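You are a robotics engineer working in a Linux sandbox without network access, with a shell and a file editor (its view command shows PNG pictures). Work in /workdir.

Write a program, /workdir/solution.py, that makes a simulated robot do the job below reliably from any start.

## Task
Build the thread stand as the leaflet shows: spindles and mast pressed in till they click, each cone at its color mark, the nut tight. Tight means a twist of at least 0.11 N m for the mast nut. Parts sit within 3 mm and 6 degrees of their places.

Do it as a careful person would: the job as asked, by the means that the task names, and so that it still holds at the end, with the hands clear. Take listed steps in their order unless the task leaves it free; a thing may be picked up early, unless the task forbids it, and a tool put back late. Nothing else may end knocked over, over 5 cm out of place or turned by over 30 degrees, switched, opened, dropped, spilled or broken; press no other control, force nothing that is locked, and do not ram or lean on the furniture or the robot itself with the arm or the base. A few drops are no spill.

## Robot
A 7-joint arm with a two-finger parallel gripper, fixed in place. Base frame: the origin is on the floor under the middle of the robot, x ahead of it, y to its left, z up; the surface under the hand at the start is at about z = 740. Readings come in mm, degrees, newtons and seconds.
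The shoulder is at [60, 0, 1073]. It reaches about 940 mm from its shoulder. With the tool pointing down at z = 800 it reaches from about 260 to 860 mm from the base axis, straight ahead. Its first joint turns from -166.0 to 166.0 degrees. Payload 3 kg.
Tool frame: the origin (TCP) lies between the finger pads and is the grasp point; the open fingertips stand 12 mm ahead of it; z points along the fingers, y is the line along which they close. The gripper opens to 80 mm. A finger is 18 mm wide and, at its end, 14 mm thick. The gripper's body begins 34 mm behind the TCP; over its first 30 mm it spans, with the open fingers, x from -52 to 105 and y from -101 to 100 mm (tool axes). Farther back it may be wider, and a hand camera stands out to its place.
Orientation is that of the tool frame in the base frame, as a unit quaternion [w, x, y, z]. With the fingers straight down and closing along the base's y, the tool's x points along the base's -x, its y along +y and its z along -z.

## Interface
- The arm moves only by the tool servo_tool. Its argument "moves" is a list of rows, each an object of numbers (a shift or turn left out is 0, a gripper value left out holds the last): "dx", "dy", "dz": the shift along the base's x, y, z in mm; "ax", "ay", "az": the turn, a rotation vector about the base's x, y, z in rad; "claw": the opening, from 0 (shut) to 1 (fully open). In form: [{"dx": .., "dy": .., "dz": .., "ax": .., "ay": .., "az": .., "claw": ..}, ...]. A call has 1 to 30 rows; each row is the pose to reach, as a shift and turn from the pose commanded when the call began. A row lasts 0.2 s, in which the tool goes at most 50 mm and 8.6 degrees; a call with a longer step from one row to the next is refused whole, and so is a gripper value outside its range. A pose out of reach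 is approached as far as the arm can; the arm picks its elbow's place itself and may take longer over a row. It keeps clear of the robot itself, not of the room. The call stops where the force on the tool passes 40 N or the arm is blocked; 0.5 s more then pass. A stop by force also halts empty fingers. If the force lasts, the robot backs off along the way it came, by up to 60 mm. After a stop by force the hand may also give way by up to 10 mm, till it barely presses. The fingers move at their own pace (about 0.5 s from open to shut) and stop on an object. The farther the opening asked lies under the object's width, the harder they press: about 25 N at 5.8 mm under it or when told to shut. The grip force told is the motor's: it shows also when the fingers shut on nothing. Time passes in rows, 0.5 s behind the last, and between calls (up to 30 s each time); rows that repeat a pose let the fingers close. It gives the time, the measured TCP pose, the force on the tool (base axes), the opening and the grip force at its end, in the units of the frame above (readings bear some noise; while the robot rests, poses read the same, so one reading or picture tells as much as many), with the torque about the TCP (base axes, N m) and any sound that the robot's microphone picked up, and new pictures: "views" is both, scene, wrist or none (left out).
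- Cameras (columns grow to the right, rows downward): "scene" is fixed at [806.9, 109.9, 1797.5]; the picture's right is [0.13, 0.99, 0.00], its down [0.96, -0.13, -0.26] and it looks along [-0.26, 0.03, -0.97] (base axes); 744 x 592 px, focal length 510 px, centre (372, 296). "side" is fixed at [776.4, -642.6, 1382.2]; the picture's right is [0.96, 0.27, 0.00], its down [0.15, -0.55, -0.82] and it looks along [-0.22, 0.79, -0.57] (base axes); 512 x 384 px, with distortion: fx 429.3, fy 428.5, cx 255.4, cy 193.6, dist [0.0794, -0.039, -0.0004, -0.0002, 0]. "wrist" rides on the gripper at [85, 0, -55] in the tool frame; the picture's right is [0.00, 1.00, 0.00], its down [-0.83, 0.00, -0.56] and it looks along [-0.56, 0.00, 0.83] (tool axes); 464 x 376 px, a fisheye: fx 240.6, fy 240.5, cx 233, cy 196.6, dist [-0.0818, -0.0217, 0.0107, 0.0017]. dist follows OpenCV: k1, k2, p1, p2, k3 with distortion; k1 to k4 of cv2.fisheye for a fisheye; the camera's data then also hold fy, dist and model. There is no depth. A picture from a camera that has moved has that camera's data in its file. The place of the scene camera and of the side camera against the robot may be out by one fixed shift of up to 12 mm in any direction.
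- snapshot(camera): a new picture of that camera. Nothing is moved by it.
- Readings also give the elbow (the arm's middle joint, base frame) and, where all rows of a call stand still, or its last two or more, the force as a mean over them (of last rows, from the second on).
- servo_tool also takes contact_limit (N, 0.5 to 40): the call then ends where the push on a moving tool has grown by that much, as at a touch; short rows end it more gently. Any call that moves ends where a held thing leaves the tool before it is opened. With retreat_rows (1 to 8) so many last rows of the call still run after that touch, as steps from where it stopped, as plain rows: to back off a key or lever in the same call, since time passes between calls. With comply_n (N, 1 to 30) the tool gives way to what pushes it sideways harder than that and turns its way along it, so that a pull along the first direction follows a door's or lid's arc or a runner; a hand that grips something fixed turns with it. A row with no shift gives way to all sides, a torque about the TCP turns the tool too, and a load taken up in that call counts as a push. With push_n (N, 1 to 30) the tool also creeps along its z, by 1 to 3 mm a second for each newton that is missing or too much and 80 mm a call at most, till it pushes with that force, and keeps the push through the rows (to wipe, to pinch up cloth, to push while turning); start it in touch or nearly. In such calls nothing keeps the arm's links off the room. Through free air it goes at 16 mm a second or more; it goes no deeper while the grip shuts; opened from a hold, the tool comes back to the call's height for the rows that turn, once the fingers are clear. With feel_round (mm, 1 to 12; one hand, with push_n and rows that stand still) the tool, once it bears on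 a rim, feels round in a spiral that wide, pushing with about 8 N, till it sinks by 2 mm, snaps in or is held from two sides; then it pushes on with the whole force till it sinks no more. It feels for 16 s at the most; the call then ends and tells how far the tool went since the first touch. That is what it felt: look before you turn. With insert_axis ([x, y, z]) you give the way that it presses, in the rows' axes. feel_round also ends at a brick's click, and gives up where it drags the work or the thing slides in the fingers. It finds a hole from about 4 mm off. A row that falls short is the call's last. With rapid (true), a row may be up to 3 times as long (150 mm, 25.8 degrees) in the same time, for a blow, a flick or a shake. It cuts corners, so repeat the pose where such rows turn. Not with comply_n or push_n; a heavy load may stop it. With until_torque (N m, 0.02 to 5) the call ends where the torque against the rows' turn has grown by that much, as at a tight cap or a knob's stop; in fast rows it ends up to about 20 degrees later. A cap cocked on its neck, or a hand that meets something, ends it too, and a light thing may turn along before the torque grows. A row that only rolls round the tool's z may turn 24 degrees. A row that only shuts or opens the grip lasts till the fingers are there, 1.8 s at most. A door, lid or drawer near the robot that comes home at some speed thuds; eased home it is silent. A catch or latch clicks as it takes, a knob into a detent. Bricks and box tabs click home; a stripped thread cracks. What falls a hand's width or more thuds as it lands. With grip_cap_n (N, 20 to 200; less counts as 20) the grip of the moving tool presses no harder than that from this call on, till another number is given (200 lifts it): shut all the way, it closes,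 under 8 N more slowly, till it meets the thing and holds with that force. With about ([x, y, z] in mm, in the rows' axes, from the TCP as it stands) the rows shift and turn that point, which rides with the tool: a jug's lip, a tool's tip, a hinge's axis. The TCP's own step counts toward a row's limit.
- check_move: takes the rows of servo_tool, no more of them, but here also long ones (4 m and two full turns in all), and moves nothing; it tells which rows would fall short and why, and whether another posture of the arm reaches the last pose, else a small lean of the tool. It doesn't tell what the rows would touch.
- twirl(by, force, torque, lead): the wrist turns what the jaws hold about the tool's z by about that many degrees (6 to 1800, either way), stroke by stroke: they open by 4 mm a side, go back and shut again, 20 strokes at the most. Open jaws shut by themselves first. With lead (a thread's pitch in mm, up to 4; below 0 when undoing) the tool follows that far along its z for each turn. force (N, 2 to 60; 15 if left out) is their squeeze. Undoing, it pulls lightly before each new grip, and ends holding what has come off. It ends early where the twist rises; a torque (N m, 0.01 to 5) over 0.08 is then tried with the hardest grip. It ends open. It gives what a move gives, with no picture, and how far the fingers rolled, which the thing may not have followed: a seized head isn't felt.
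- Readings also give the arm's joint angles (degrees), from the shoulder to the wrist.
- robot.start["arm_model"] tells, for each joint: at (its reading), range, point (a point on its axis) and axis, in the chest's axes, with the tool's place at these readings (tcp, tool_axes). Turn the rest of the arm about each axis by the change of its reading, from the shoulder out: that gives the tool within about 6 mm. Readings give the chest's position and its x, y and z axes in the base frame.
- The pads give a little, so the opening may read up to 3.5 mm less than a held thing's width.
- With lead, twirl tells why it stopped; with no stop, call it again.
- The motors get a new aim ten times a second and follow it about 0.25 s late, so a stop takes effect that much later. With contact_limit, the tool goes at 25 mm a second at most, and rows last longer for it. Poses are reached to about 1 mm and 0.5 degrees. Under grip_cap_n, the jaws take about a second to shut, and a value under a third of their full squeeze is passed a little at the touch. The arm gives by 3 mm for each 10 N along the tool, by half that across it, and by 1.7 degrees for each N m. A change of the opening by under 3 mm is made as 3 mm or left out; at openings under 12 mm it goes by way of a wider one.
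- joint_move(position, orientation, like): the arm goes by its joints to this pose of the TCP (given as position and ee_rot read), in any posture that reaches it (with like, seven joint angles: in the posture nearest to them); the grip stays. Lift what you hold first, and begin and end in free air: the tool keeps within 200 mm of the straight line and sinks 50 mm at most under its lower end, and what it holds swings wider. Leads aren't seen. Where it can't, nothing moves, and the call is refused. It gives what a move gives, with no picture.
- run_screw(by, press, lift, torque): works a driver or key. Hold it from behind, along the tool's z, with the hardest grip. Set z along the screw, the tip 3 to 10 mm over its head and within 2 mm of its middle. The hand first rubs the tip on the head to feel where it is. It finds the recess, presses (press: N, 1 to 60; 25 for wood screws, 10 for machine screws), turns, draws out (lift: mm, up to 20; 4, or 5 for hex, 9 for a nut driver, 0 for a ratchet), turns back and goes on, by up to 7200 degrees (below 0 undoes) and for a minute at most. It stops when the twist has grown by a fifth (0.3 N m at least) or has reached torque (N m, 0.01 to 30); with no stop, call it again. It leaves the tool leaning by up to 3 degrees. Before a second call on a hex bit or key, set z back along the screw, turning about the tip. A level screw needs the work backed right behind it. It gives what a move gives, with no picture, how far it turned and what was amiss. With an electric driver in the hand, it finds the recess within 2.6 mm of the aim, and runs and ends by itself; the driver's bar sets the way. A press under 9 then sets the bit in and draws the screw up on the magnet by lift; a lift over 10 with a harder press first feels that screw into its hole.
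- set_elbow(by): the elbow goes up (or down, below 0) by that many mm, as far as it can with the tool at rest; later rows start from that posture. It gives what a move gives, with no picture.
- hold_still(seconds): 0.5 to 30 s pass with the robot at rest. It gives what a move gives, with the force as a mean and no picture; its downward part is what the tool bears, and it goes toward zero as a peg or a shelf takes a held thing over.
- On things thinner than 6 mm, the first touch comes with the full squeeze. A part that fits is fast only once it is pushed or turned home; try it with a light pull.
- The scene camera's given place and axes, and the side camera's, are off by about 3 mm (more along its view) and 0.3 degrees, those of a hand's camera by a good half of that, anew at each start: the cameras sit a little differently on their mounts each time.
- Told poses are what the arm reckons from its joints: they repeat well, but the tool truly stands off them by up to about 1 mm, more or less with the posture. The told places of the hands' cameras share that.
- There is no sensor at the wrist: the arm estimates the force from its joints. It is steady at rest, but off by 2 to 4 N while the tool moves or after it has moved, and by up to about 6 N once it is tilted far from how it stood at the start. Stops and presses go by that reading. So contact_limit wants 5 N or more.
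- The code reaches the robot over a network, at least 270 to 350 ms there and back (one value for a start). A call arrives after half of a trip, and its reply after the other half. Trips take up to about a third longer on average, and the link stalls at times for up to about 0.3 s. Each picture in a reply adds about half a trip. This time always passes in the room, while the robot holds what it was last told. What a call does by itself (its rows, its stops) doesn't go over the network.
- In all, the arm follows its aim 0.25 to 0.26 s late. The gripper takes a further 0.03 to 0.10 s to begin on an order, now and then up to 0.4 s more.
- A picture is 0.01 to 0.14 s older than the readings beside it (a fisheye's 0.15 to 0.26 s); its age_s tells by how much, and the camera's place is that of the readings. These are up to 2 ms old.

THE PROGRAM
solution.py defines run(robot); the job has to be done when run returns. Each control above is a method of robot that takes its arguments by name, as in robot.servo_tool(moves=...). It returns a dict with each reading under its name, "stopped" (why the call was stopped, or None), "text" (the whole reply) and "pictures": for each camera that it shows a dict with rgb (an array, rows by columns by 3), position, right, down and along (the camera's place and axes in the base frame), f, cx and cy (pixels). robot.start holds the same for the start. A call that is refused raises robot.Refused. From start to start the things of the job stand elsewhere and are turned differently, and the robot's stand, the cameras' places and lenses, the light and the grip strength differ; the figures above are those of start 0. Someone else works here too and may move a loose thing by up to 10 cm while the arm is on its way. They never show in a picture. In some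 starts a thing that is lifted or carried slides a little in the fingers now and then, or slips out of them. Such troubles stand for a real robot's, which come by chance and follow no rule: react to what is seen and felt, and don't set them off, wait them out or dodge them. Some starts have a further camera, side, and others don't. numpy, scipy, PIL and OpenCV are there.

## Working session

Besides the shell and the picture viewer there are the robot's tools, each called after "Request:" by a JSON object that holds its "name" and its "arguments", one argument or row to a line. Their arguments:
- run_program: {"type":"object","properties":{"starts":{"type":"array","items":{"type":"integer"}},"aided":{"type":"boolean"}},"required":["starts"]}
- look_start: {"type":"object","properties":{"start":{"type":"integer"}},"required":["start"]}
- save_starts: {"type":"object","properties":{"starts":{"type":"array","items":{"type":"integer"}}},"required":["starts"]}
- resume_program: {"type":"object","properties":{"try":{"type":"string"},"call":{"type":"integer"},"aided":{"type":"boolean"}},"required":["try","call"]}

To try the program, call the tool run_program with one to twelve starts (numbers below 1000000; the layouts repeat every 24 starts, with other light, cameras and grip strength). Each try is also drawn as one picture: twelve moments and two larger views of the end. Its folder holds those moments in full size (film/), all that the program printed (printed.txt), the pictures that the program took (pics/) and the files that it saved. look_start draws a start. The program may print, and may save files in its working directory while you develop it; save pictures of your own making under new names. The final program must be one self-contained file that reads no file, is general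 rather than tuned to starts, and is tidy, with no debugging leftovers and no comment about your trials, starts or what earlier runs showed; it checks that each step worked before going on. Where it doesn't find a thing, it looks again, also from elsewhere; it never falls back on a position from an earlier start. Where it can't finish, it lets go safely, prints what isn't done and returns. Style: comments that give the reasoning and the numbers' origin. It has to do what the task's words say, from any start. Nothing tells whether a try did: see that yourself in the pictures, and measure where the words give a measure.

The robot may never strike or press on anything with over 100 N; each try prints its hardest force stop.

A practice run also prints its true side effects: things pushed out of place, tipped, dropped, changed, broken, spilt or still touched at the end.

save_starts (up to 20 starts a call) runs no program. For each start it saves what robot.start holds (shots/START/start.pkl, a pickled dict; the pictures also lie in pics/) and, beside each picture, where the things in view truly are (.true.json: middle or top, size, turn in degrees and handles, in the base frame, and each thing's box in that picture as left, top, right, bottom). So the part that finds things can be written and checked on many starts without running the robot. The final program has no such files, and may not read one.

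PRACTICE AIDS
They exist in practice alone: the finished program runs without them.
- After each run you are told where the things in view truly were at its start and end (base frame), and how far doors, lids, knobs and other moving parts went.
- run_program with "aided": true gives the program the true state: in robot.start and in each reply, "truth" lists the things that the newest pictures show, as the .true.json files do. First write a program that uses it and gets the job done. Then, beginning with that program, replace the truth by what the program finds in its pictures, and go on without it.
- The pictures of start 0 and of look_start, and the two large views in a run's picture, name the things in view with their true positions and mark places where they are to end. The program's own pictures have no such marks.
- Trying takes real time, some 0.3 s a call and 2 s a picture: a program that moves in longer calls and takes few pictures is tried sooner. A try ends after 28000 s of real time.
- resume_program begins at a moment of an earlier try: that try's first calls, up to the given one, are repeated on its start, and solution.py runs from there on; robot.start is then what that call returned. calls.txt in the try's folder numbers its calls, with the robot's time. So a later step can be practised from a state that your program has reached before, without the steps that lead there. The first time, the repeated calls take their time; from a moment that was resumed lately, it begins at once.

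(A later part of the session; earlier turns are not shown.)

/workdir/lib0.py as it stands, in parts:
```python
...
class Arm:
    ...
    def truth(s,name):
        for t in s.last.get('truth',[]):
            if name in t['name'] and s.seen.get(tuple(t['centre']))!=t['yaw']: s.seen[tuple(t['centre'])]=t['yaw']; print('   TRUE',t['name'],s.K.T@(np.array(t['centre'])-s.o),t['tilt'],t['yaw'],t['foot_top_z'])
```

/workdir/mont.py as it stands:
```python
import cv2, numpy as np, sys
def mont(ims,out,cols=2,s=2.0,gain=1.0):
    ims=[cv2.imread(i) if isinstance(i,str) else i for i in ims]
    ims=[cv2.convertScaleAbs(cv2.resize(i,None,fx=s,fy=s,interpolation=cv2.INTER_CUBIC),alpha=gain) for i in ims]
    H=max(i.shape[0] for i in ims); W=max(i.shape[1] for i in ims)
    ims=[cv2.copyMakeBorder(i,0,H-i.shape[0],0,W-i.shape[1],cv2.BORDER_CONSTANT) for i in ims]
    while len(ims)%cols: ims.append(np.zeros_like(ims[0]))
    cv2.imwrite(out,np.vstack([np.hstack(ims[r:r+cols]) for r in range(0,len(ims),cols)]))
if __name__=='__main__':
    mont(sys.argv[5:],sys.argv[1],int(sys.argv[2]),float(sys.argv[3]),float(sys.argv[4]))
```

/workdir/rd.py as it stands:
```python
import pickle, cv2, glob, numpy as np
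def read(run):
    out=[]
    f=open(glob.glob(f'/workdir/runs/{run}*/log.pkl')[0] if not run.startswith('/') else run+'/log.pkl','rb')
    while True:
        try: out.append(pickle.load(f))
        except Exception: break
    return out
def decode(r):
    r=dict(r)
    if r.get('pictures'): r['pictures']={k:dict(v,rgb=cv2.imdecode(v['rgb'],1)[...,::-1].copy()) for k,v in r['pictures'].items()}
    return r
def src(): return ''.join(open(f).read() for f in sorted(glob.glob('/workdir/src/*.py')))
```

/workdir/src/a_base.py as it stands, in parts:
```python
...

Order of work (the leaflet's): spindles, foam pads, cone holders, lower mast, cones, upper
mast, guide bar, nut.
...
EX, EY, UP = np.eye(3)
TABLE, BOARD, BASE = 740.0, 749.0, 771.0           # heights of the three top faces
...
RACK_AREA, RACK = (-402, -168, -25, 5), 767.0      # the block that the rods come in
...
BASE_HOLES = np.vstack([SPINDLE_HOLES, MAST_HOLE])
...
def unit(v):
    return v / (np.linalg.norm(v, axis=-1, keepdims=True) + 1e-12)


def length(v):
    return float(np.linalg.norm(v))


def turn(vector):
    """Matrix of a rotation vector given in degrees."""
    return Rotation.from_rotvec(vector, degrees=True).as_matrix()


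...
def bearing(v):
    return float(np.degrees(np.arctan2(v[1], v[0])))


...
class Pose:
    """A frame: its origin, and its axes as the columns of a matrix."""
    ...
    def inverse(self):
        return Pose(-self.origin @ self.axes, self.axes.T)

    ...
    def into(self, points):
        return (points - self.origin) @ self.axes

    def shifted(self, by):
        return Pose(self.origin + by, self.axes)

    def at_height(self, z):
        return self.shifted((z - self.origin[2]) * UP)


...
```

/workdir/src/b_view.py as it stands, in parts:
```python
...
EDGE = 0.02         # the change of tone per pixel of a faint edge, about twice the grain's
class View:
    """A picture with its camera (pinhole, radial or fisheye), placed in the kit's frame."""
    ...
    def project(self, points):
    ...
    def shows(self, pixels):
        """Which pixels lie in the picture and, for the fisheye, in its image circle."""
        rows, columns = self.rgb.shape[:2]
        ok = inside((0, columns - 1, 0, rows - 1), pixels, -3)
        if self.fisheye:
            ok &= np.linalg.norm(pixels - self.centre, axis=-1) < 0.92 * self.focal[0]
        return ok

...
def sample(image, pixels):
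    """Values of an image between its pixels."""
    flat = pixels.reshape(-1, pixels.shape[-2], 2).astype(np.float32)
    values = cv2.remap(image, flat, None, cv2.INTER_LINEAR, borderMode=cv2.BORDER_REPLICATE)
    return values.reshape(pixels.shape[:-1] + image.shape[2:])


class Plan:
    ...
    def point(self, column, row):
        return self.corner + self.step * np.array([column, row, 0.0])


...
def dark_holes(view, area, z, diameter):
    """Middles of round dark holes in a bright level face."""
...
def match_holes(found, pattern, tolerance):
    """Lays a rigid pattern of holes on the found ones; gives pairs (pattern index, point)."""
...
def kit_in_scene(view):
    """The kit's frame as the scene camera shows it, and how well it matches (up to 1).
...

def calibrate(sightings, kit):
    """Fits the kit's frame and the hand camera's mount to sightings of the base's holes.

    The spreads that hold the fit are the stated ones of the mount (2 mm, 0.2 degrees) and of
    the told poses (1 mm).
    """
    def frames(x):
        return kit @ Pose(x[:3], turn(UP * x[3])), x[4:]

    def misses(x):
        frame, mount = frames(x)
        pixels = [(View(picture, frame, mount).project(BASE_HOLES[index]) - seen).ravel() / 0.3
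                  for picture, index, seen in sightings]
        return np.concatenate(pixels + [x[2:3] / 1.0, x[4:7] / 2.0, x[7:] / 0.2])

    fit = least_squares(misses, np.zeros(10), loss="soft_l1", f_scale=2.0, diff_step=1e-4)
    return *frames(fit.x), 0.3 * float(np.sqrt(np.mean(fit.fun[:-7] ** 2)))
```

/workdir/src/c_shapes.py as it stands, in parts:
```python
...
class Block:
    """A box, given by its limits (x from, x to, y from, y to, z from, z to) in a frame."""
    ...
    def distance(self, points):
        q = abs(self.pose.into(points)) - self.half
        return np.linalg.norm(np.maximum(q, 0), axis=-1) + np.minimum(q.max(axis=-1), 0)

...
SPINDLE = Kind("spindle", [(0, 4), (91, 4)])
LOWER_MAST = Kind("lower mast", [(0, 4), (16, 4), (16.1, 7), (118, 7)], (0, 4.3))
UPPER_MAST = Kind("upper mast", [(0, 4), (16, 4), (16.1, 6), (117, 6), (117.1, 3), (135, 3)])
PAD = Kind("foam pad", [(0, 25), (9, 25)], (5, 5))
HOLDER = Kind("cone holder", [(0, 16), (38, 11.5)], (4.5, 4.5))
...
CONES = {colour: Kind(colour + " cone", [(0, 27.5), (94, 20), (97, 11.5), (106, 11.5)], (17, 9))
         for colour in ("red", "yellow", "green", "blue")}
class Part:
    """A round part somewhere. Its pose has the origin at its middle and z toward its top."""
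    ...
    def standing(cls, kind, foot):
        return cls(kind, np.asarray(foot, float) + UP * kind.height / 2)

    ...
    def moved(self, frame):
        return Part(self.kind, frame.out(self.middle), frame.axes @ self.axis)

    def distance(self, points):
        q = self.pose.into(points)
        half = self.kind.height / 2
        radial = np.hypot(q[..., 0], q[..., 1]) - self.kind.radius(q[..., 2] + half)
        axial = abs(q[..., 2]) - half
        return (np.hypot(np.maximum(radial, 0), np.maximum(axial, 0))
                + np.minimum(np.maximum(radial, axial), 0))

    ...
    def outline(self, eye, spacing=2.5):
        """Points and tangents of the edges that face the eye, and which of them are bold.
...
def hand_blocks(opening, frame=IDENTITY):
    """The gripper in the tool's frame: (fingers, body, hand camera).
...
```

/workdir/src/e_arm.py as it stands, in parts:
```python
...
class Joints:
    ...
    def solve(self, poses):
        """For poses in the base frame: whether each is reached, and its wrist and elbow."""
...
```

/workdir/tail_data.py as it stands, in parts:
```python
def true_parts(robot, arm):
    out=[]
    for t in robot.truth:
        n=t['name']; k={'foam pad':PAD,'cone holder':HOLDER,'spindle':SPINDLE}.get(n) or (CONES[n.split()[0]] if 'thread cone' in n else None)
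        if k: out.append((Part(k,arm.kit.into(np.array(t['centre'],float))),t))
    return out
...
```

View /workdir/v/a.png

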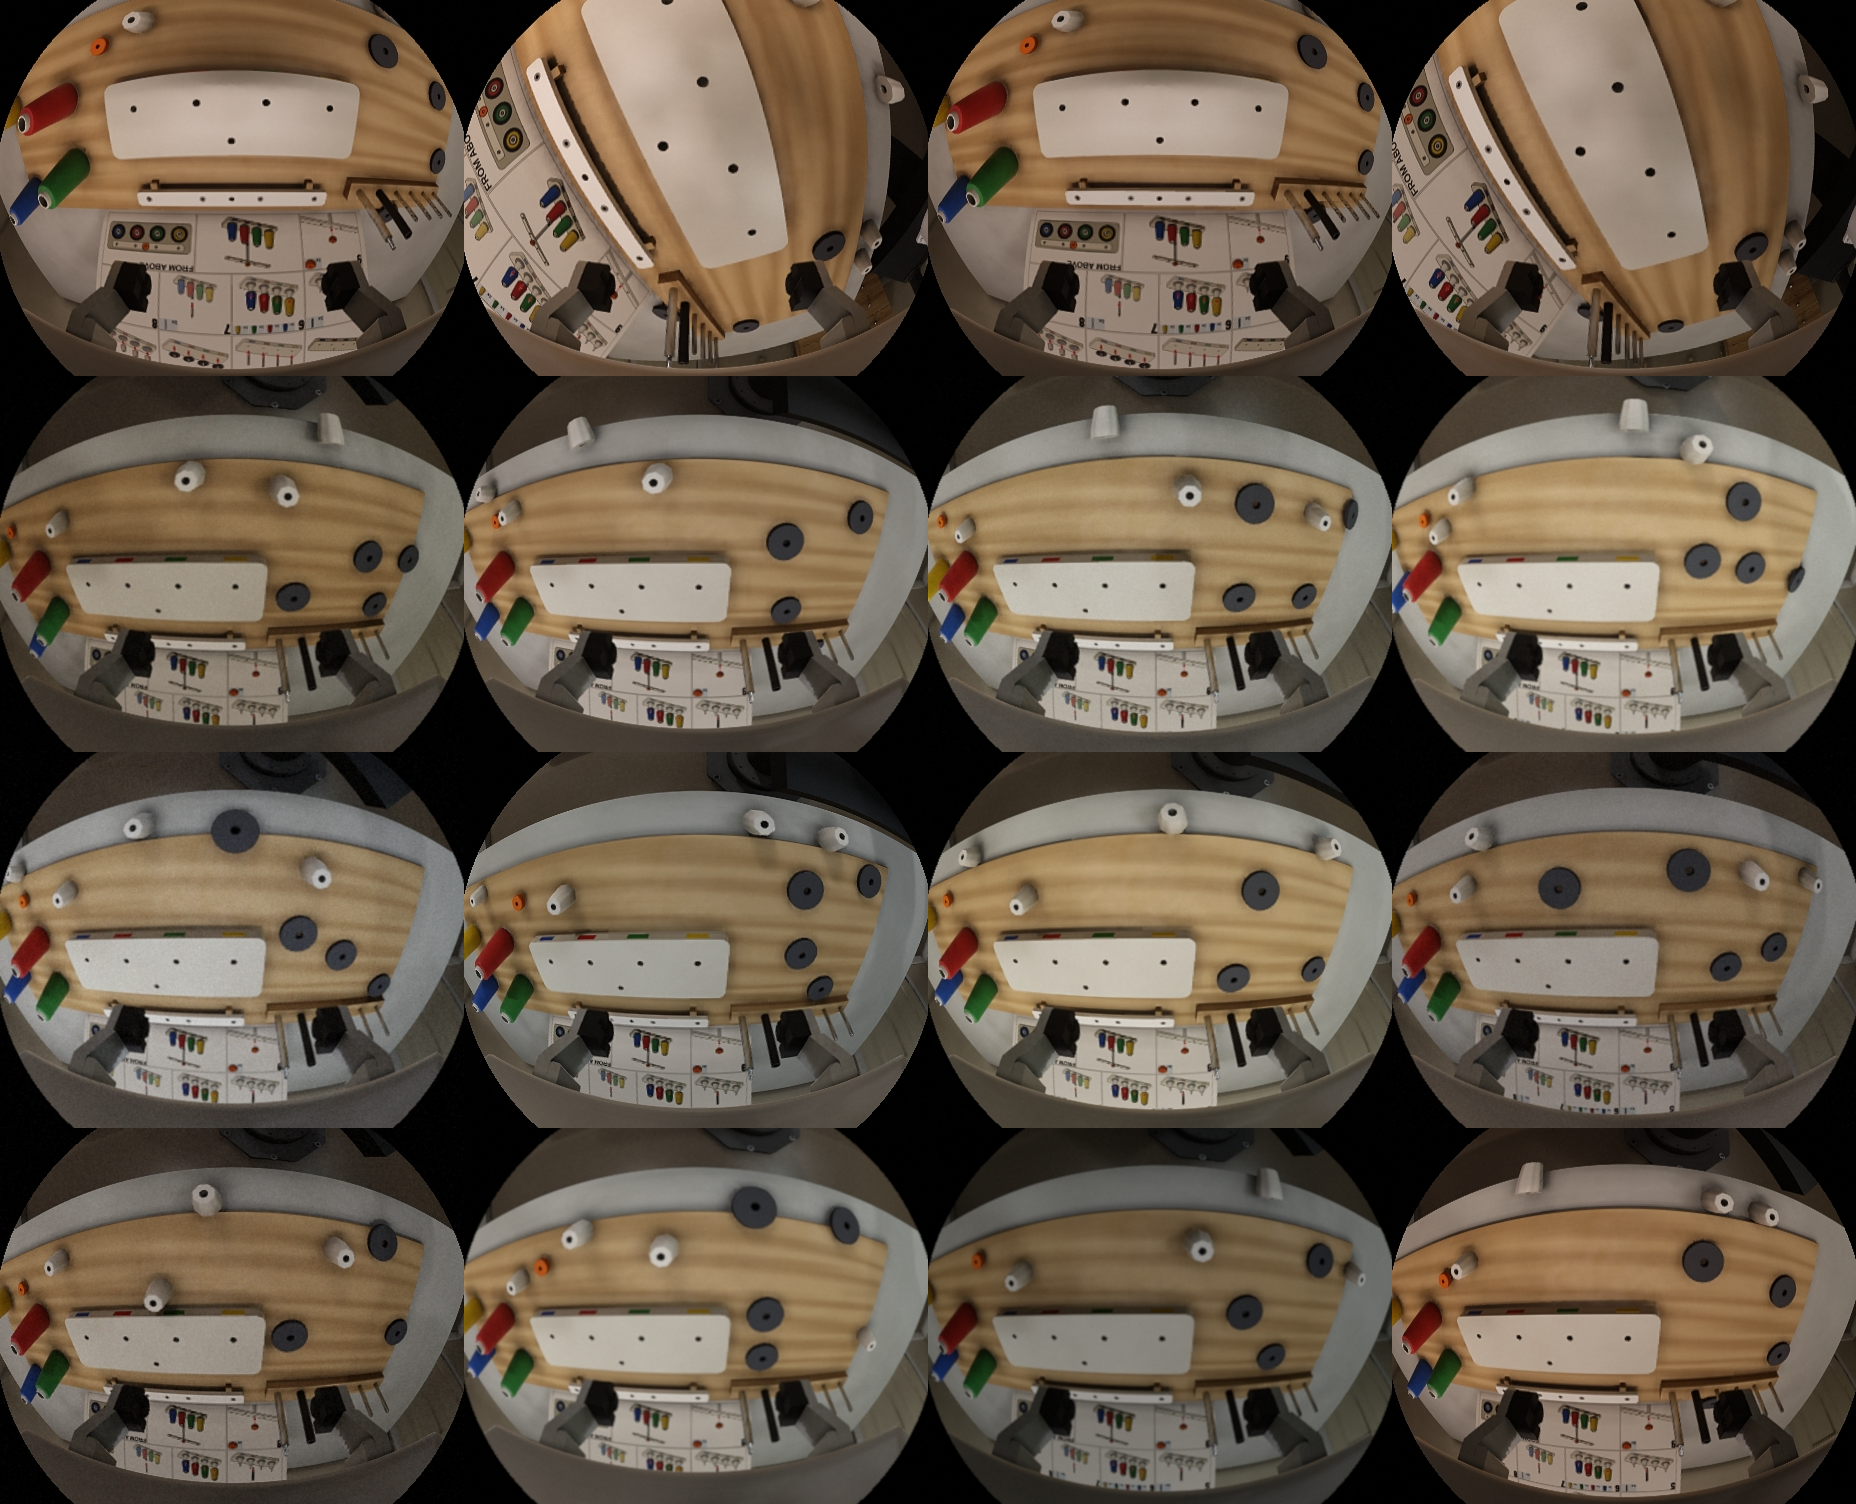

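```bash
cd /workdir && cat > src/d_fit.py <<'EOF'


# ---------------------------------------------------------------------------- seeing parts

def edges_in(view, part, covers=()):
    """The part's edges that the view shows: points, tangents, and which of them are bold."""
    eye = view.pose.origin
    points, tangents, bold = part.outline(eye)
    shown = view.shows(view.project(points))
    toward = unit(eye - points)[:, None]
    # Walk from each point toward the camera and see whether something is in the way.
    shown &= part.distance(points[:, None] + toward * np.array([[3], [8], [20]])).min(axis=1) > -0.7
    steps = np.linspace(0.01, 0.95, 40)[:, None]
    rays = points[:, None] + (eye - points)[:, None] * steps
    middle_ray = part.middle + (eye - part.middle) * steps
    for cover in [*covers, *(view.hand or ())]:
        if cover.distance(middle_ray).min() < part.kind.height / 2 + part.kind.radii.max():
            shown &= cover.distance(rays).min(axis=1) > 0.3
    return points[shown], tangents[shown], bold[shown], bold[shown].sum() / max(bold.sum(), 1)


def normals_in(view, points, tangents):
    pixels = view.project(points)
    along = unit(view.project(points + 0.2 * tangents) - pixels)
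    return pixels, np.c_[-along[:, 1], along[:, 0]]


def likeness(views, part, covers=(), shifts=np.zeros((1, 3))):
    """How well the pictures' edges follow the part's bold ones (up to 1), for each shift."""
    total, weights = np.zeros(len(shifts)), 0.5
    for view in views:
        points, tangents, bold, share = edges_in(view, part, covers)
        if bold.sum() < 8:
            continue
        pixels, n = normals_in(view, points[bold], tangents[bold])
        doubled = np.c_[n[:, 0] ** 2 - n[:, 1] ** 2, 2 * n[:, 0] * n[:, 1]]
        seen = sample(view.edges, view.project(points[bold] + shifts[:, None]))
        total += share * (seen * doubled).sum(axis=2).mean(axis=1)
        weights += share
    return total / max(weights - 0.5, 0.6)


def slide(views, part, reach, covers=(), ways=(EX, EY)):
    """The best place for the part within reach along two ways, and its likeness there."""
    ticks = np.linspace(-reach, reach, 2 * int(min(reach / 1.2, 12)) + 1)
    shifts = np.array(list(product(ticks, ticks))) @ np.array(ways)
    scores = likeness(views, part, covers, shifts)
    best = (scores - 0.04 * (np.linalg.norm(shifts, axis=1) / reach) ** 2).argmax()
    return Part(part.kind, part.middle + shifts[best], part.axis), float(scores[best])


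def nearest_edges(view, pixels, normals, reach):
    """How far along each normal the picture's edge lies (pixels), and how clear it is."""
    ticks = np.arange(-reach - 1.5, reach + 1.6, 0.5)
    along = normals[:, ::-1] * [1, -1]
    across = pixels[:, None] + normals[:, None] * ticks[:, None]
    tone = sum(sample(view.tone, across + k * along[:, None]) for k in (-1, 0, 1)) / 3
    change = np.linalg.norm(tone[:, 4:] - tone[:, :-4], axis=2) / 2
    ticks = ticks[2:-2]
    middle = change[:, 1:-1]
    peak = (middle >= change[:, :-2]) & (middle >= change[:, 2:])
    clear = middle ** 2 / (middle ** 2 + (1.5 * EDGE) ** 2) * peak
    i = (clear * middle ** 0.25 * np.exp(-0.5 * (ticks[1:-1] / reach) ** 2)).argmax(axis=1)
    rows = np.arange(len(i))
    before, at, after = (change[rows, i + k] for k in range(3))
    between = np.clip((after - before) / (2 * (2 * at - before - after) + 1e-9), -0.5, 0.5)
    return ticks[i + 1] + 0.5 * between, clear[rows, i]


def fit(views, guess, spread, covers=(), frame=np.eye(3), pivot=None, reaches=(4, 3, 2, 2, 1.5)):
    """Moves a part till its edges lie on those of the pictures.

    spread says how far it may stray from the guess: three shifts and three turns (about the
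    pivot, else its middle) along the axes of the frame.
    """
    pivot = guess.middle if pivot is None else pivot

    def motion(x):
        axes = turn(frame @ x[3:])
        return Pose(pivot + frame @ x[:3] - axes @ pivot, axes)

    x, hold = np.zeros(6), np.diag(1 / np.array(spread, float) ** 2)
    for reach in reaches:
        now = motion(x)
        nudges = [motion(x + 0.1 * e) @ now.inverse() for e in np.eye(6)]
        rates, misses, weights = [np.zeros((0, 6))], [[]], [[]]
        for view in views:
            points, tangents, bold, _ = edges_in(view, guess.moved(now), covers)
            if len(points) >= 8:
                pixels, normals = normals_in(view, points, tangents)
                miss, clear = nearest_edges(view, pixels, normals, reach)
                rates.append(np.column_stack([((view.project(nudge.out(points)) - pixels)
                                               * normals).sum(axis=1) / 0.1 for nudge in nudges]))
                misses.append(miss)
                weights.append(clear * np.where(bold, 1, 0.5))
        rates, misses, weights = np.vstack(rates), np.concatenate(misses), np.concatenate(weights)
        step = np.zeros(6)
        for _ in range(4):      # edges that lie far off belong to something else
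            w = weights / (1 + ((misses - rates @ step) / (reach / 3)) ** 2)
            step = np.linalg.solve((rates.T * w) @ rates + hold, rates.T @ (w * misses) - hold @ x)
        x += step
    return guess.moved(motion(x))
EOF
cat > ds.py <<'EOF'
"""Dataset access for runs/009 (kit z forced to 0)."""
from rd import *
exec(src())
from mont import mont
np.set_printoptions(precision=1,suppress=True,linewidth=200)
STARTS=(48,49,50,53,54,57,58,59,63,64,69,70)
def kind_of(n): return {'foam pad':PAD,'cone holder':HOLDER,'spindle':SPINDLE}.get(n) or (CONES[n.split()[0]] if 'thread cone' in n else None)
def load(s,run='009'):
    L=read(f'{run}_start{s}'); tags=[i for i,(n,k,r) in enumerate(L) if n=='tag']
    k=L[tags[0]][1]; kit=Pose(*k['kit']); mount=np.array(k['mount'])
    dz=kit.origin[2]; kit=kit.at_height(0); mount[:3]-=dz*np.array([0,-.56,.83])
    out=[]
    for i in tags:
        k=L[i][1]; r=decode(L[i-1][2]); cam=list(r['pictures'])[0]
        v=View(r['pictures'][cam],kit,mount if cam=='wrist' else np.zeros(6))
        if cam=='wrist':
            v.tool=Pose(*k['tool']).shifted(UP*dz); f,b,_=hand_blocks(k['opening'],v.tool); v.hand=f+b[:2]
        v.name=k['name']; v.truth=[dict(t,at=kit.into(np.array(t['centre'],float))) for t in r['truth']]; out.append(v)
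    return out
def draw(v,parts,covers=(),scale=4,crop=None,gain=1.3,col=(0,255,0)):
    im=cv2.convertScaleAbs(cv2.resize(v.rgb[...,::-1].astype(np.uint8),None,fx=scale,fy=scale,interpolation=cv2.INTER_CUBIC),alpha=gain)
    for p in parts:
        pts,_,bold,_=edges_in(v,p,covers)
        for q,b in zip((v.project(pts)+.5)*scale-.5,bold): cv2.circle(im,tuple(np.round(q).astype(int).tolist()),1,col if b else (255,0,255),-1)
    if crop:
        c=(v.project(parts[0].middle)*scale).astype(int); im=cv2.copyMakeBorder(im,crop,crop,crop,crop,0); c=np.clip(c,0,np.array(im.shape[1::-1])-2*crop-1); im=im[c[1]:c[1]+2*crop,c[0]:c[0]+2*crop]
    return im
EOF
cat > t.py <<'EOF'
from ds import *
L=read('009_start53'); kit,q=kit_in_scene(View(decode(L[0][2])['pictures']['scene'])); print(kit.origin,bearing(kit.axes[:,0]),q)
p=[decode(r)['pictures']['wrist'] for n,k,r in L if n=='snapshot'and 'wrist' in r['pictures']][0]
f=dark_holes(View(p,kit),(-190,190,-190,-30),BASE,8.5); print(f,len(match_holes(f,BASE_HOLES,3)))
ims=[]
for s in (57,59):
  V=load(s)
  for kind in (PAD,HOLDER,CONES['blue']):
    cl=[v for v in V if v.name=='close '+kind.name]
    for a,b in zip(cl[::2],cl[1::2]):
        ts=[t for t in a.truth if kind_of(t['name']) is kind]; t=min(ts,key=lambda t:np.linalg.norm(a.project(t['at'])-[233,70]))
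        if t['tilt']: continue
        p=fit([a,b],Part(kind,t['at']),(3,3,2,3,3,1)); print(kind.name,t['at'],p.middle,round(p.tilt,1),likeness([a,b],p)); ims+=[draw(a,[p],crop=230,scale=4),draw(b,[p],crop=230,scale=4)]; break
mont(ims,'v/a.png',4,1)
EOF
python3 t.py
```

```text
[676.4 214.4   0. ] -45.00000000000002 0.7974916083009942
[[ 115.9 -137.1  771. ]
 [-114.1 -135.9  771. ]
 [ -37.3 -136.4  771. ]
 [  39.4 -136.7  771. ]
 [   1.4  -89.6  771. ]] 4
foam pad [-378.1  -54.7  753. ] [-377.6  -55.2  751.6] 0.7 [0.9]
cone holder [-203.9 -246.8  768. ] [-204.2 -247.3  768.1] 0.7 [0.8]
blue cone [374.3 -72.3 802. ] [375.4 -72.6 797.6] 0.7 [0.9]
foam pad [-373.   -92.4  753. ] [-372.7  -92.9  754.1] 0.3 [0.9]
cone holder [  66.1 -220.8  768. ] [  65.6 -221.   769.2] 1.1 [0.5]
blue cone [353.  -75.5 802. ] [354.5 -74.2 801.6] 2.1 [0.9]
```

View /workdir/v/a.png

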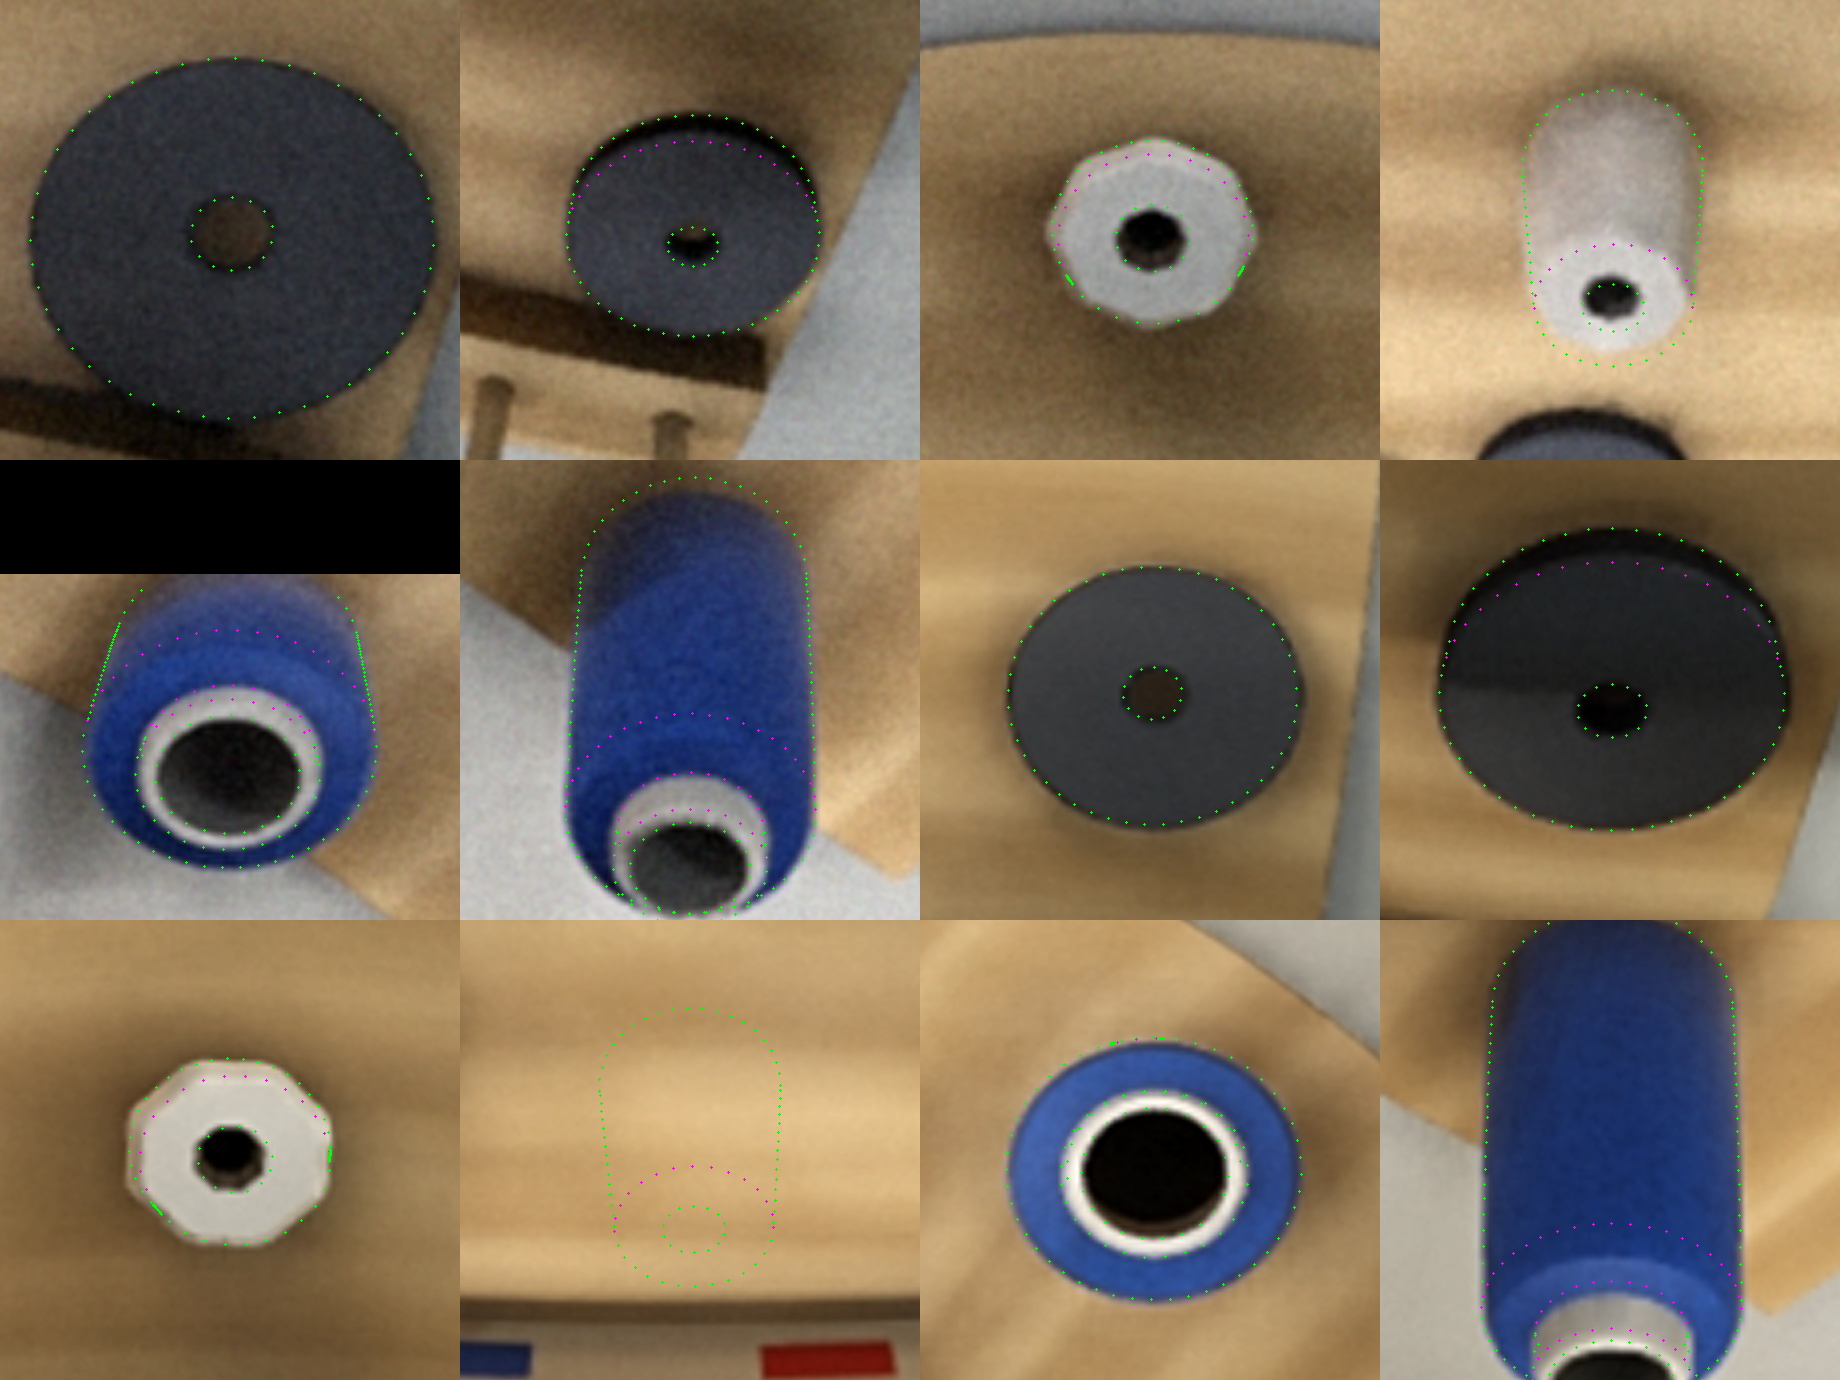

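```bash
cd /workdir && cat > prof.py <<'EOF'
from ds import *
def measure(kind, inst, free, iters=4, spread=(3,3,.4,.4,.4,1)):
    """inst: list of (views, foot). free: list of (label, [('h'|'r', index in the extended profile)...])"""
    for it in range(iters):
        J=[];M=[];W=[]
        for views,foot in inst:
            p=Part.standing(kind,foot); p,_=slide(views,p,3); p=fit(views,p,spread)
            if likeness(views,p)[0]<.5: continue
            h=np.r_[0,kind.heights,kind.height]; r=np.r_[kind.bores[0],kind.radii,kind.bores[1]]; P=np.c_[h,r]
            for v in views:
                pts,tan,bold,_=edges_in(v,p)
                if len(pts)<8: continue
                px,n=normals_in(v,pts,tan); miss,clear=nearest_edges(v,px,n,3 if it<2 else 1.5)
                q=p.pose.into(pts); hr=np.c_[q[:,2]+kind.height/2,np.hypot(q[:,0],q[:,1])]; rad=unit(q*[1,1,0])@p.pose.axes.T
                d=P[1:]-P[:-1]; t=np.clip(((hr[:,None]-P[:-1])*d).sum(2)/((d*d).sum(1)+1e-9),0,1); j=np.linalg.norm(P[:-1]+t[...,None]*d-hr[:,None],axis=2).argmin(1); t=t[np.arange(len(j)),j]
                wgt=lambda i:(j==i)*(1-t)+(j+1==i)*t
                cols=[]
                for lab,items in free:
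                    dX=sum(wgt(i)[:,None]*(p.axis if c=='h' else rad) for c,i in items)
                    cols.append(((v.project(pts+.1*dX)-px)*n).sum(1)/.1)
                J.append(np.column_stack(cols)); M.append(miss); W.append(clear)
        J=np.vstack(J);M=np.concatenate(M);W=np.concatenate(W); x=np.zeros(len(free))
        for _ in range(6):
            w=W/(1+((M-J@x)/.7)**2); x=np.linalg.solve((J.T*w)@J+np.eye(len(x)),J.T@(w*M))
        h=np.r_[0,kind.heights,kind.height]; r=np.r_[kind.bores[0],kind.radii,kind.bores[1]]
        for (lab,items),dx in zip(free,x*1.3):
            for c,i in items: (h if c=='h' else r)[i]+=dx
        kind.heights,kind.radii,kind.bores,kind.height=h[1:-1],r[1:-1],(r[0],r[-1]),h[-2]
    print(kind.name,len(M),'profile',np.c_[kind.heights,kind.radii].round(2).tolist(),'bores',np.round(kind.bores,2).tolist(),'med miss',np.median(abs(M)).round(2))
if __name__=='__main__':
    D={s:load(s) for s in STARTS}
    def insts(kind,z):
        out=[]
        for V in D.values():
            cl=[v for v in V if v.name=='close '+kind.name]
            for a,b in zip(cl[::2],cl[1::2]):
                t=min([t for t in a.truth if kind_of(t['name']) is kind],key=lambda t:np.linalg.norm(a.project(t['at'])-[233,70]))
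                if t['tilt'] or abs(t['foot_top_z'][0]-749)>1: continue
                out.append(([a,b]+[v for v in V if v.name=='survey' and length(v.pose.origin-t['at'])<330],np.r_[t['at'][:2],z]))
        return out
    measure(PAD,insts(PAD,749),[('r',[('r',1),('r',2)]),('h',[('h',2),('h',3)]),('b',[('r',3)])],8)
    measure(HOLDER,insts(HOLDER,749),[('r',[('r',1)]),('r',[('r',2)]),('h',[('h',2),('h',3)]),('b',[('r',3)])],8)
    c=CONES['blue']; c.heights=np.array([0,95,99.5,106.]); c.radii=np.array([26.5,20,12,11.7])
    measure(c,insts(c,749),[(0,[('r',i)]) for i in (1,2,3,4,5)]+[(0,[('h',2)]),(0,[('h',3)]),(0,[('h',4),('h',5)])],8)
    for kind,xs in ((SPINDLE,(-385,-345,-305,-265)),(LOWER_MAST,(-225,)),(UPPER_MAST,(-185,))):
        for s,V in list(D.items())[:12]:
            vs=[v for v in V if v.name=='rod']; o=[]
            for x in xs:
                p=Part.standing(kind,[x,-10,749]); p=fit(vs,p,(2,2,2,.7,.7,1),[Block((*RACK_AREA,700,RACK))]); o.append(f"{p.point(kind.height)} {p.tilt:.1f} {likeness(vs,p,[Block((*RACK_AREA,700,RACK))])[0]:.2f}")
            if s in (48,57,63): print(kind.name,s,' | '.join(o))
    V=D[57]; vs=[v for v in V if v.name=='rod']; ps=[Part.standing(UPPER_MAST,[-185,-10,749]),Part.standing(LOWER_MAST,[-225,-10,749]),Part.standing(SPINDLE,[-265,-10,749])]
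    mont([draw(v,ps,crop=330,scale=4) for v in vs[2:]]+[draw(vs[0],[Part.standing(SPINDLE,[x,-10,749]) for x in (-345,-305,-385)],crop=330)],'v/a.png',3,.9)
EOF
python3 prof.py
```

```text
foam pad 3302 profile [[0.0, 25.82], [6.22, 25.82]] bores [5.0, 4.97] med miss 0.36
cone holder 3526 profile [[0.0, 16.38], [35.35, 11.73]] bores [4.5, 3.79] med miss 0.51
blue cone 7697 profile [[0.0, 27.18], [94.22, 19.17], [98.57, 12.22], [105.55, 11.46]] bores [17.0, 8.31] med miss 0.53
spindle 48 [-384.7   -9.7  840.3] 0.4 0.52 | [-344.8   -9.9  839.1] 0.2 0.58 | [-304.9   -9.4  838.5] 0.5 0.60 | [-265.    -9.7  840.3] 0.3 0.58
spindle 57 [-385.    -9.8  839.4] 0.3 0.59 | [-344.7  -10.   840. ] 0.4 0.60 | [-305.    -9.9  839.8] 0.3 0.70 | [-265.   -10.6  839.1] 0.3 0.67
spindle 63 [-385.4  -10.3  840.8] 0.5 0.56 | [-345.2   -9.8  839.8] 0.5 0.65 | [-305.1   -9.8  839.8] 0.3 0.70 | [-265.   -10.2  840.2] 0.2 0.66
lower mast 48 [-224.3   -9.2  865.9] 0.3 0.61
lower mast 57 [-224.1   -9.7  866. ] 0.4 0.70
lower mast 63 [-224.4   -9.5  869.1] 0.4 0.87
upper mast 48 [-184.6   -9.5  883.5] 0.3 0.47
upper mast 57 [-184.7   -9.9  882.4] 0.6 0.54
upper mast 63 [-184.6   -9.6  886.3] 0.4 0.54
```

View /workdir/v/a.png

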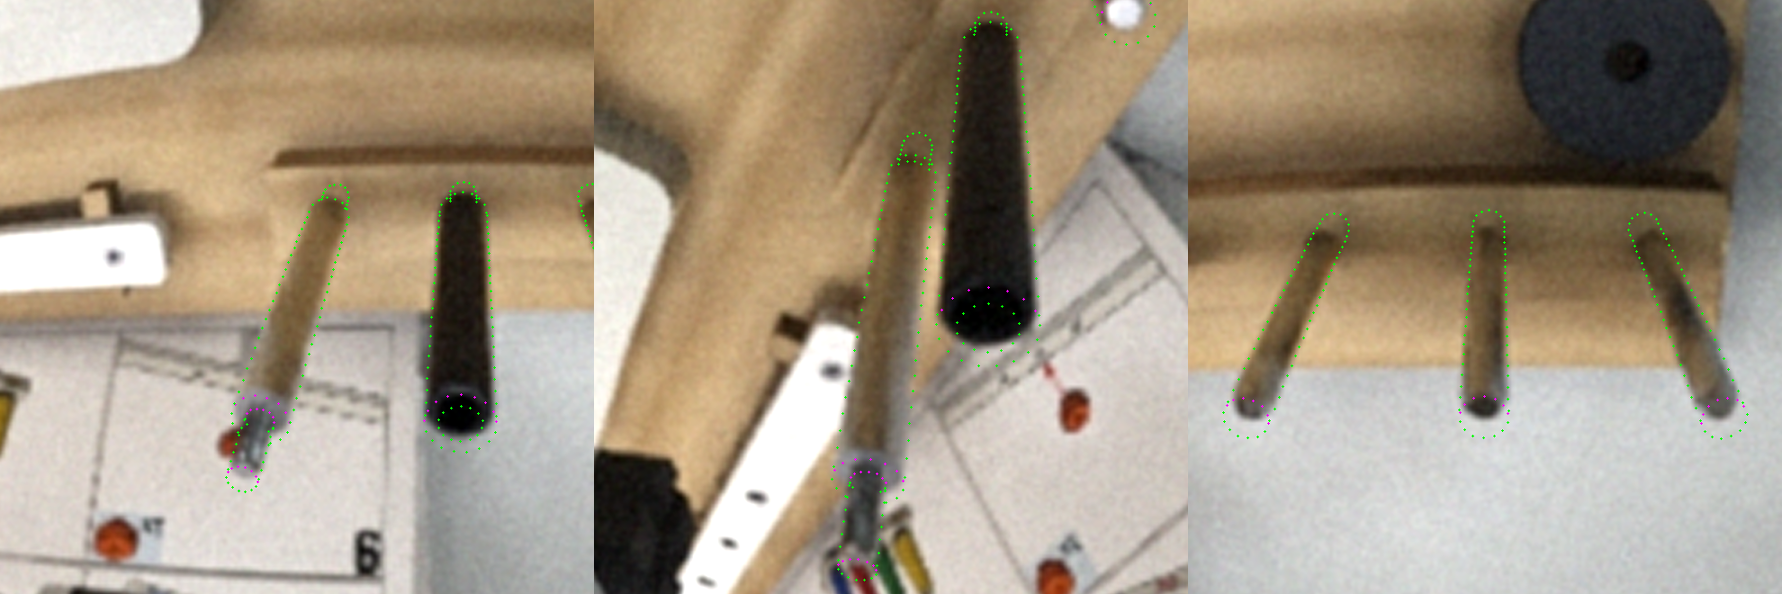

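```bash
cd /workdir && python3 - <<'EOF'
s=open('src/b_view.py').read()
old=s[s.index("def calibrate("):]
new='''def calibrate(sightings, kit):
    """Fits the kit's place and turn, and the hand camera's mount, to sightings of the base's holes.

    The kit's height is kept, as pictures from above can't tell it from the mount's. The
    spreads that hold the mount are the stated ones (2 mm, 0.2 degrees). Also gives the
    error that is left, in pixels.
    """
    def frames(x):
        return kit @ Pose([x[0], x[1], 0], turn(UP * x[2])), x[3:]

    def misses(x):
        frame, mount = frames(x)
        pixels = [(View(picture, frame, mount).project(BASE_HOLES[index]) - seen).ravel() / 0.5
                  for picture, index, seen in sightings]
        return np.concatenate(pixels + [x[3:6] / 2.0, x[6:] / 0.2])

    best = least_squares(misses, np.zeros(9), loss="soft_l1", f_scale=2.0)
    return *frames(best.x), 0.5 * float(np.sqrt(np.mean(best.fun[:-6] ** 2)))
'''
s=s.replace(old,new); open('src/b_view.py','w').write(s)
s=open('ds.py').read()
s=s.replace("dz=kit.origin[2]; kit=kit.at_height(0); mount[:3]-=dz*np.array([0,-.56,.83])","""old=kit; kit=kit.at_height(0); S=[]
    for n,k,r in L[:tags[0]-1]:
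        if n=='snapshot' and 'wrist' in r['pictures']:
            v=View(decode(r)['pictures']['wrist'],kit); pr=match_holes(dark_holes(v,(-190,190,-190,-30),BASE,8.5),BASE_HOLES,5)
            if len(pr)>=4: S.append((v.picture,[i for i,_ in pr],v.project(np.array([p for _,p in pr]))))
    kit,mount,err=calibrate(S,kit); load.info=(len(S),kit.origin,round(bearing(kit.axes[:,0]),2),mount.round(2).tolist(),round(err,2))""")
s=s.replace("Pose(*k['tool']).shifted(UP*dz)","kit.inverse()@old@Pose(*k['tool'])")
open('ds.py','w').write(s)
s=open('prof.py').read()
s=s.replace("D={s:load(s) for s in STARTS}","D={}\n    for s in STARTS: D[s]=load(s); print(s,*load.info)")
open('prof.py','w').write(s)
EOF
python3 prof.py
```

```text
48 6 [672.9 276.8   0. ] -44.98 [-1.76, 1.0, -3.4, -0.08, -0.0, -0.02] 0.13
49 6 [380.2 571.7   0. ] -0.06 [-0.47, 0.26, -2.47, -0.09, 0.01, 0.06] 0.12
50 6 [602. 418.   0.] -45.09 [-0.68, 1.25, 0.42, -0.09, -0.0, 0.1] 0.15
53 8 [673.6 206.2   0. ] -45.15 [-2.37, -1.37, 6.02, -0.15, 0.04, -0.17] 0.12
54 6 [281.4 771.6   0. ] -0.07 [-0.64, 0.51, 0.43, 0.01, 0.05, 0.15] 0.14
57 6 [637.8 241.    0. ] -45.08 [0.42, 1.08, -2.01, -0.26, 0.1, -0.0] 0.17
58 6 [380.2 571.8   0. ] 0.0 [1.12, -0.19, -1.11, 0.11, -0.04, 0.09] 0.12
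59 6 [380.1 621.9   0. ] -0.04 [-1.4, 1.13, 1.24, -0.04, 0.05, 0.18] 0.17
63 6 [ 571.9 -279.5    0. ] -89.96 [0.33, 1.14, 3.98, -0.16, -0.02, 0.07] 0.11
64 6 [673.8 277.6   0. ] -44.99 [1.02, 0.26, -2.09, 0.07, 0.1, -0.03] 0.14
69 6 [330.2 721.9   0. ] 0.01 [-0.06, 0.97, -5.84, -0.2, -0.11, 0.07] 0.16
70 6 [673.3 277.2   0. ] -44.92 [0.25, -0.37, 2.99, -0.07, 0.19, -0.05] 0.15
foam pad 3303 profile [[0.0, 25.8], [7.2, 25.8]] bores [5.0, 5.0] med miss 0.25
cone holder 3602 profile [[0.0, 16.53], [37.55, 11.56]] bores [4.5, 3.73] med miss 0.53
blue cone 7778 profile [[0.0, 27.45], [94.37, 19.27], [99.22, 12.26], [106.25, 11.53]] bores [17.0, 8.32] med miss 0.41
spindle 48 [-384.9   -9.9  837.1] 0.6 0.63 | [-344.7  -10.1  837.6] 0.2 0.71 | [-304.8   -9.8  837.5] 0.3 0.70 | [-265.1  -10.1  837.8] 0.1 0.69
spindle 57 [-385.2  -10.2  836.1] 0.1 0.71 | [-344.8  -10.2  836.8] 0.3 0.72 | [-304.8  -10.4  837.3] 0.1 0.79 | [-265.1  -10.7  837.9] 0.4 0.73
spindle 63 [-385.3  -10.3  837.8] 0.5 0.58 | [-345.1   -9.7  836.7] 0.4 0.67 | [-305.    -9.8  836.7] 0.2 0.71 | [-264.9  -10.2  837.6] 0.1 0.66
lower mast 48 [-224.7   -9.3  865.5] 0.4 0.90
lower mast 57 [-224.3   -9.6  865.6] 0.4 0.89
lower mast 63 [-224.3   -9.3  865.3] 0.2 0.88
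upper mast 48 [-184.9   -9.8  884.2] 0.5 0.54
upper mast 57 [-184.7  -10.1  883.7] 0.6 0.56
upper mast 63 [-184.5   -9.5  883.9] 0.3 0.56
```

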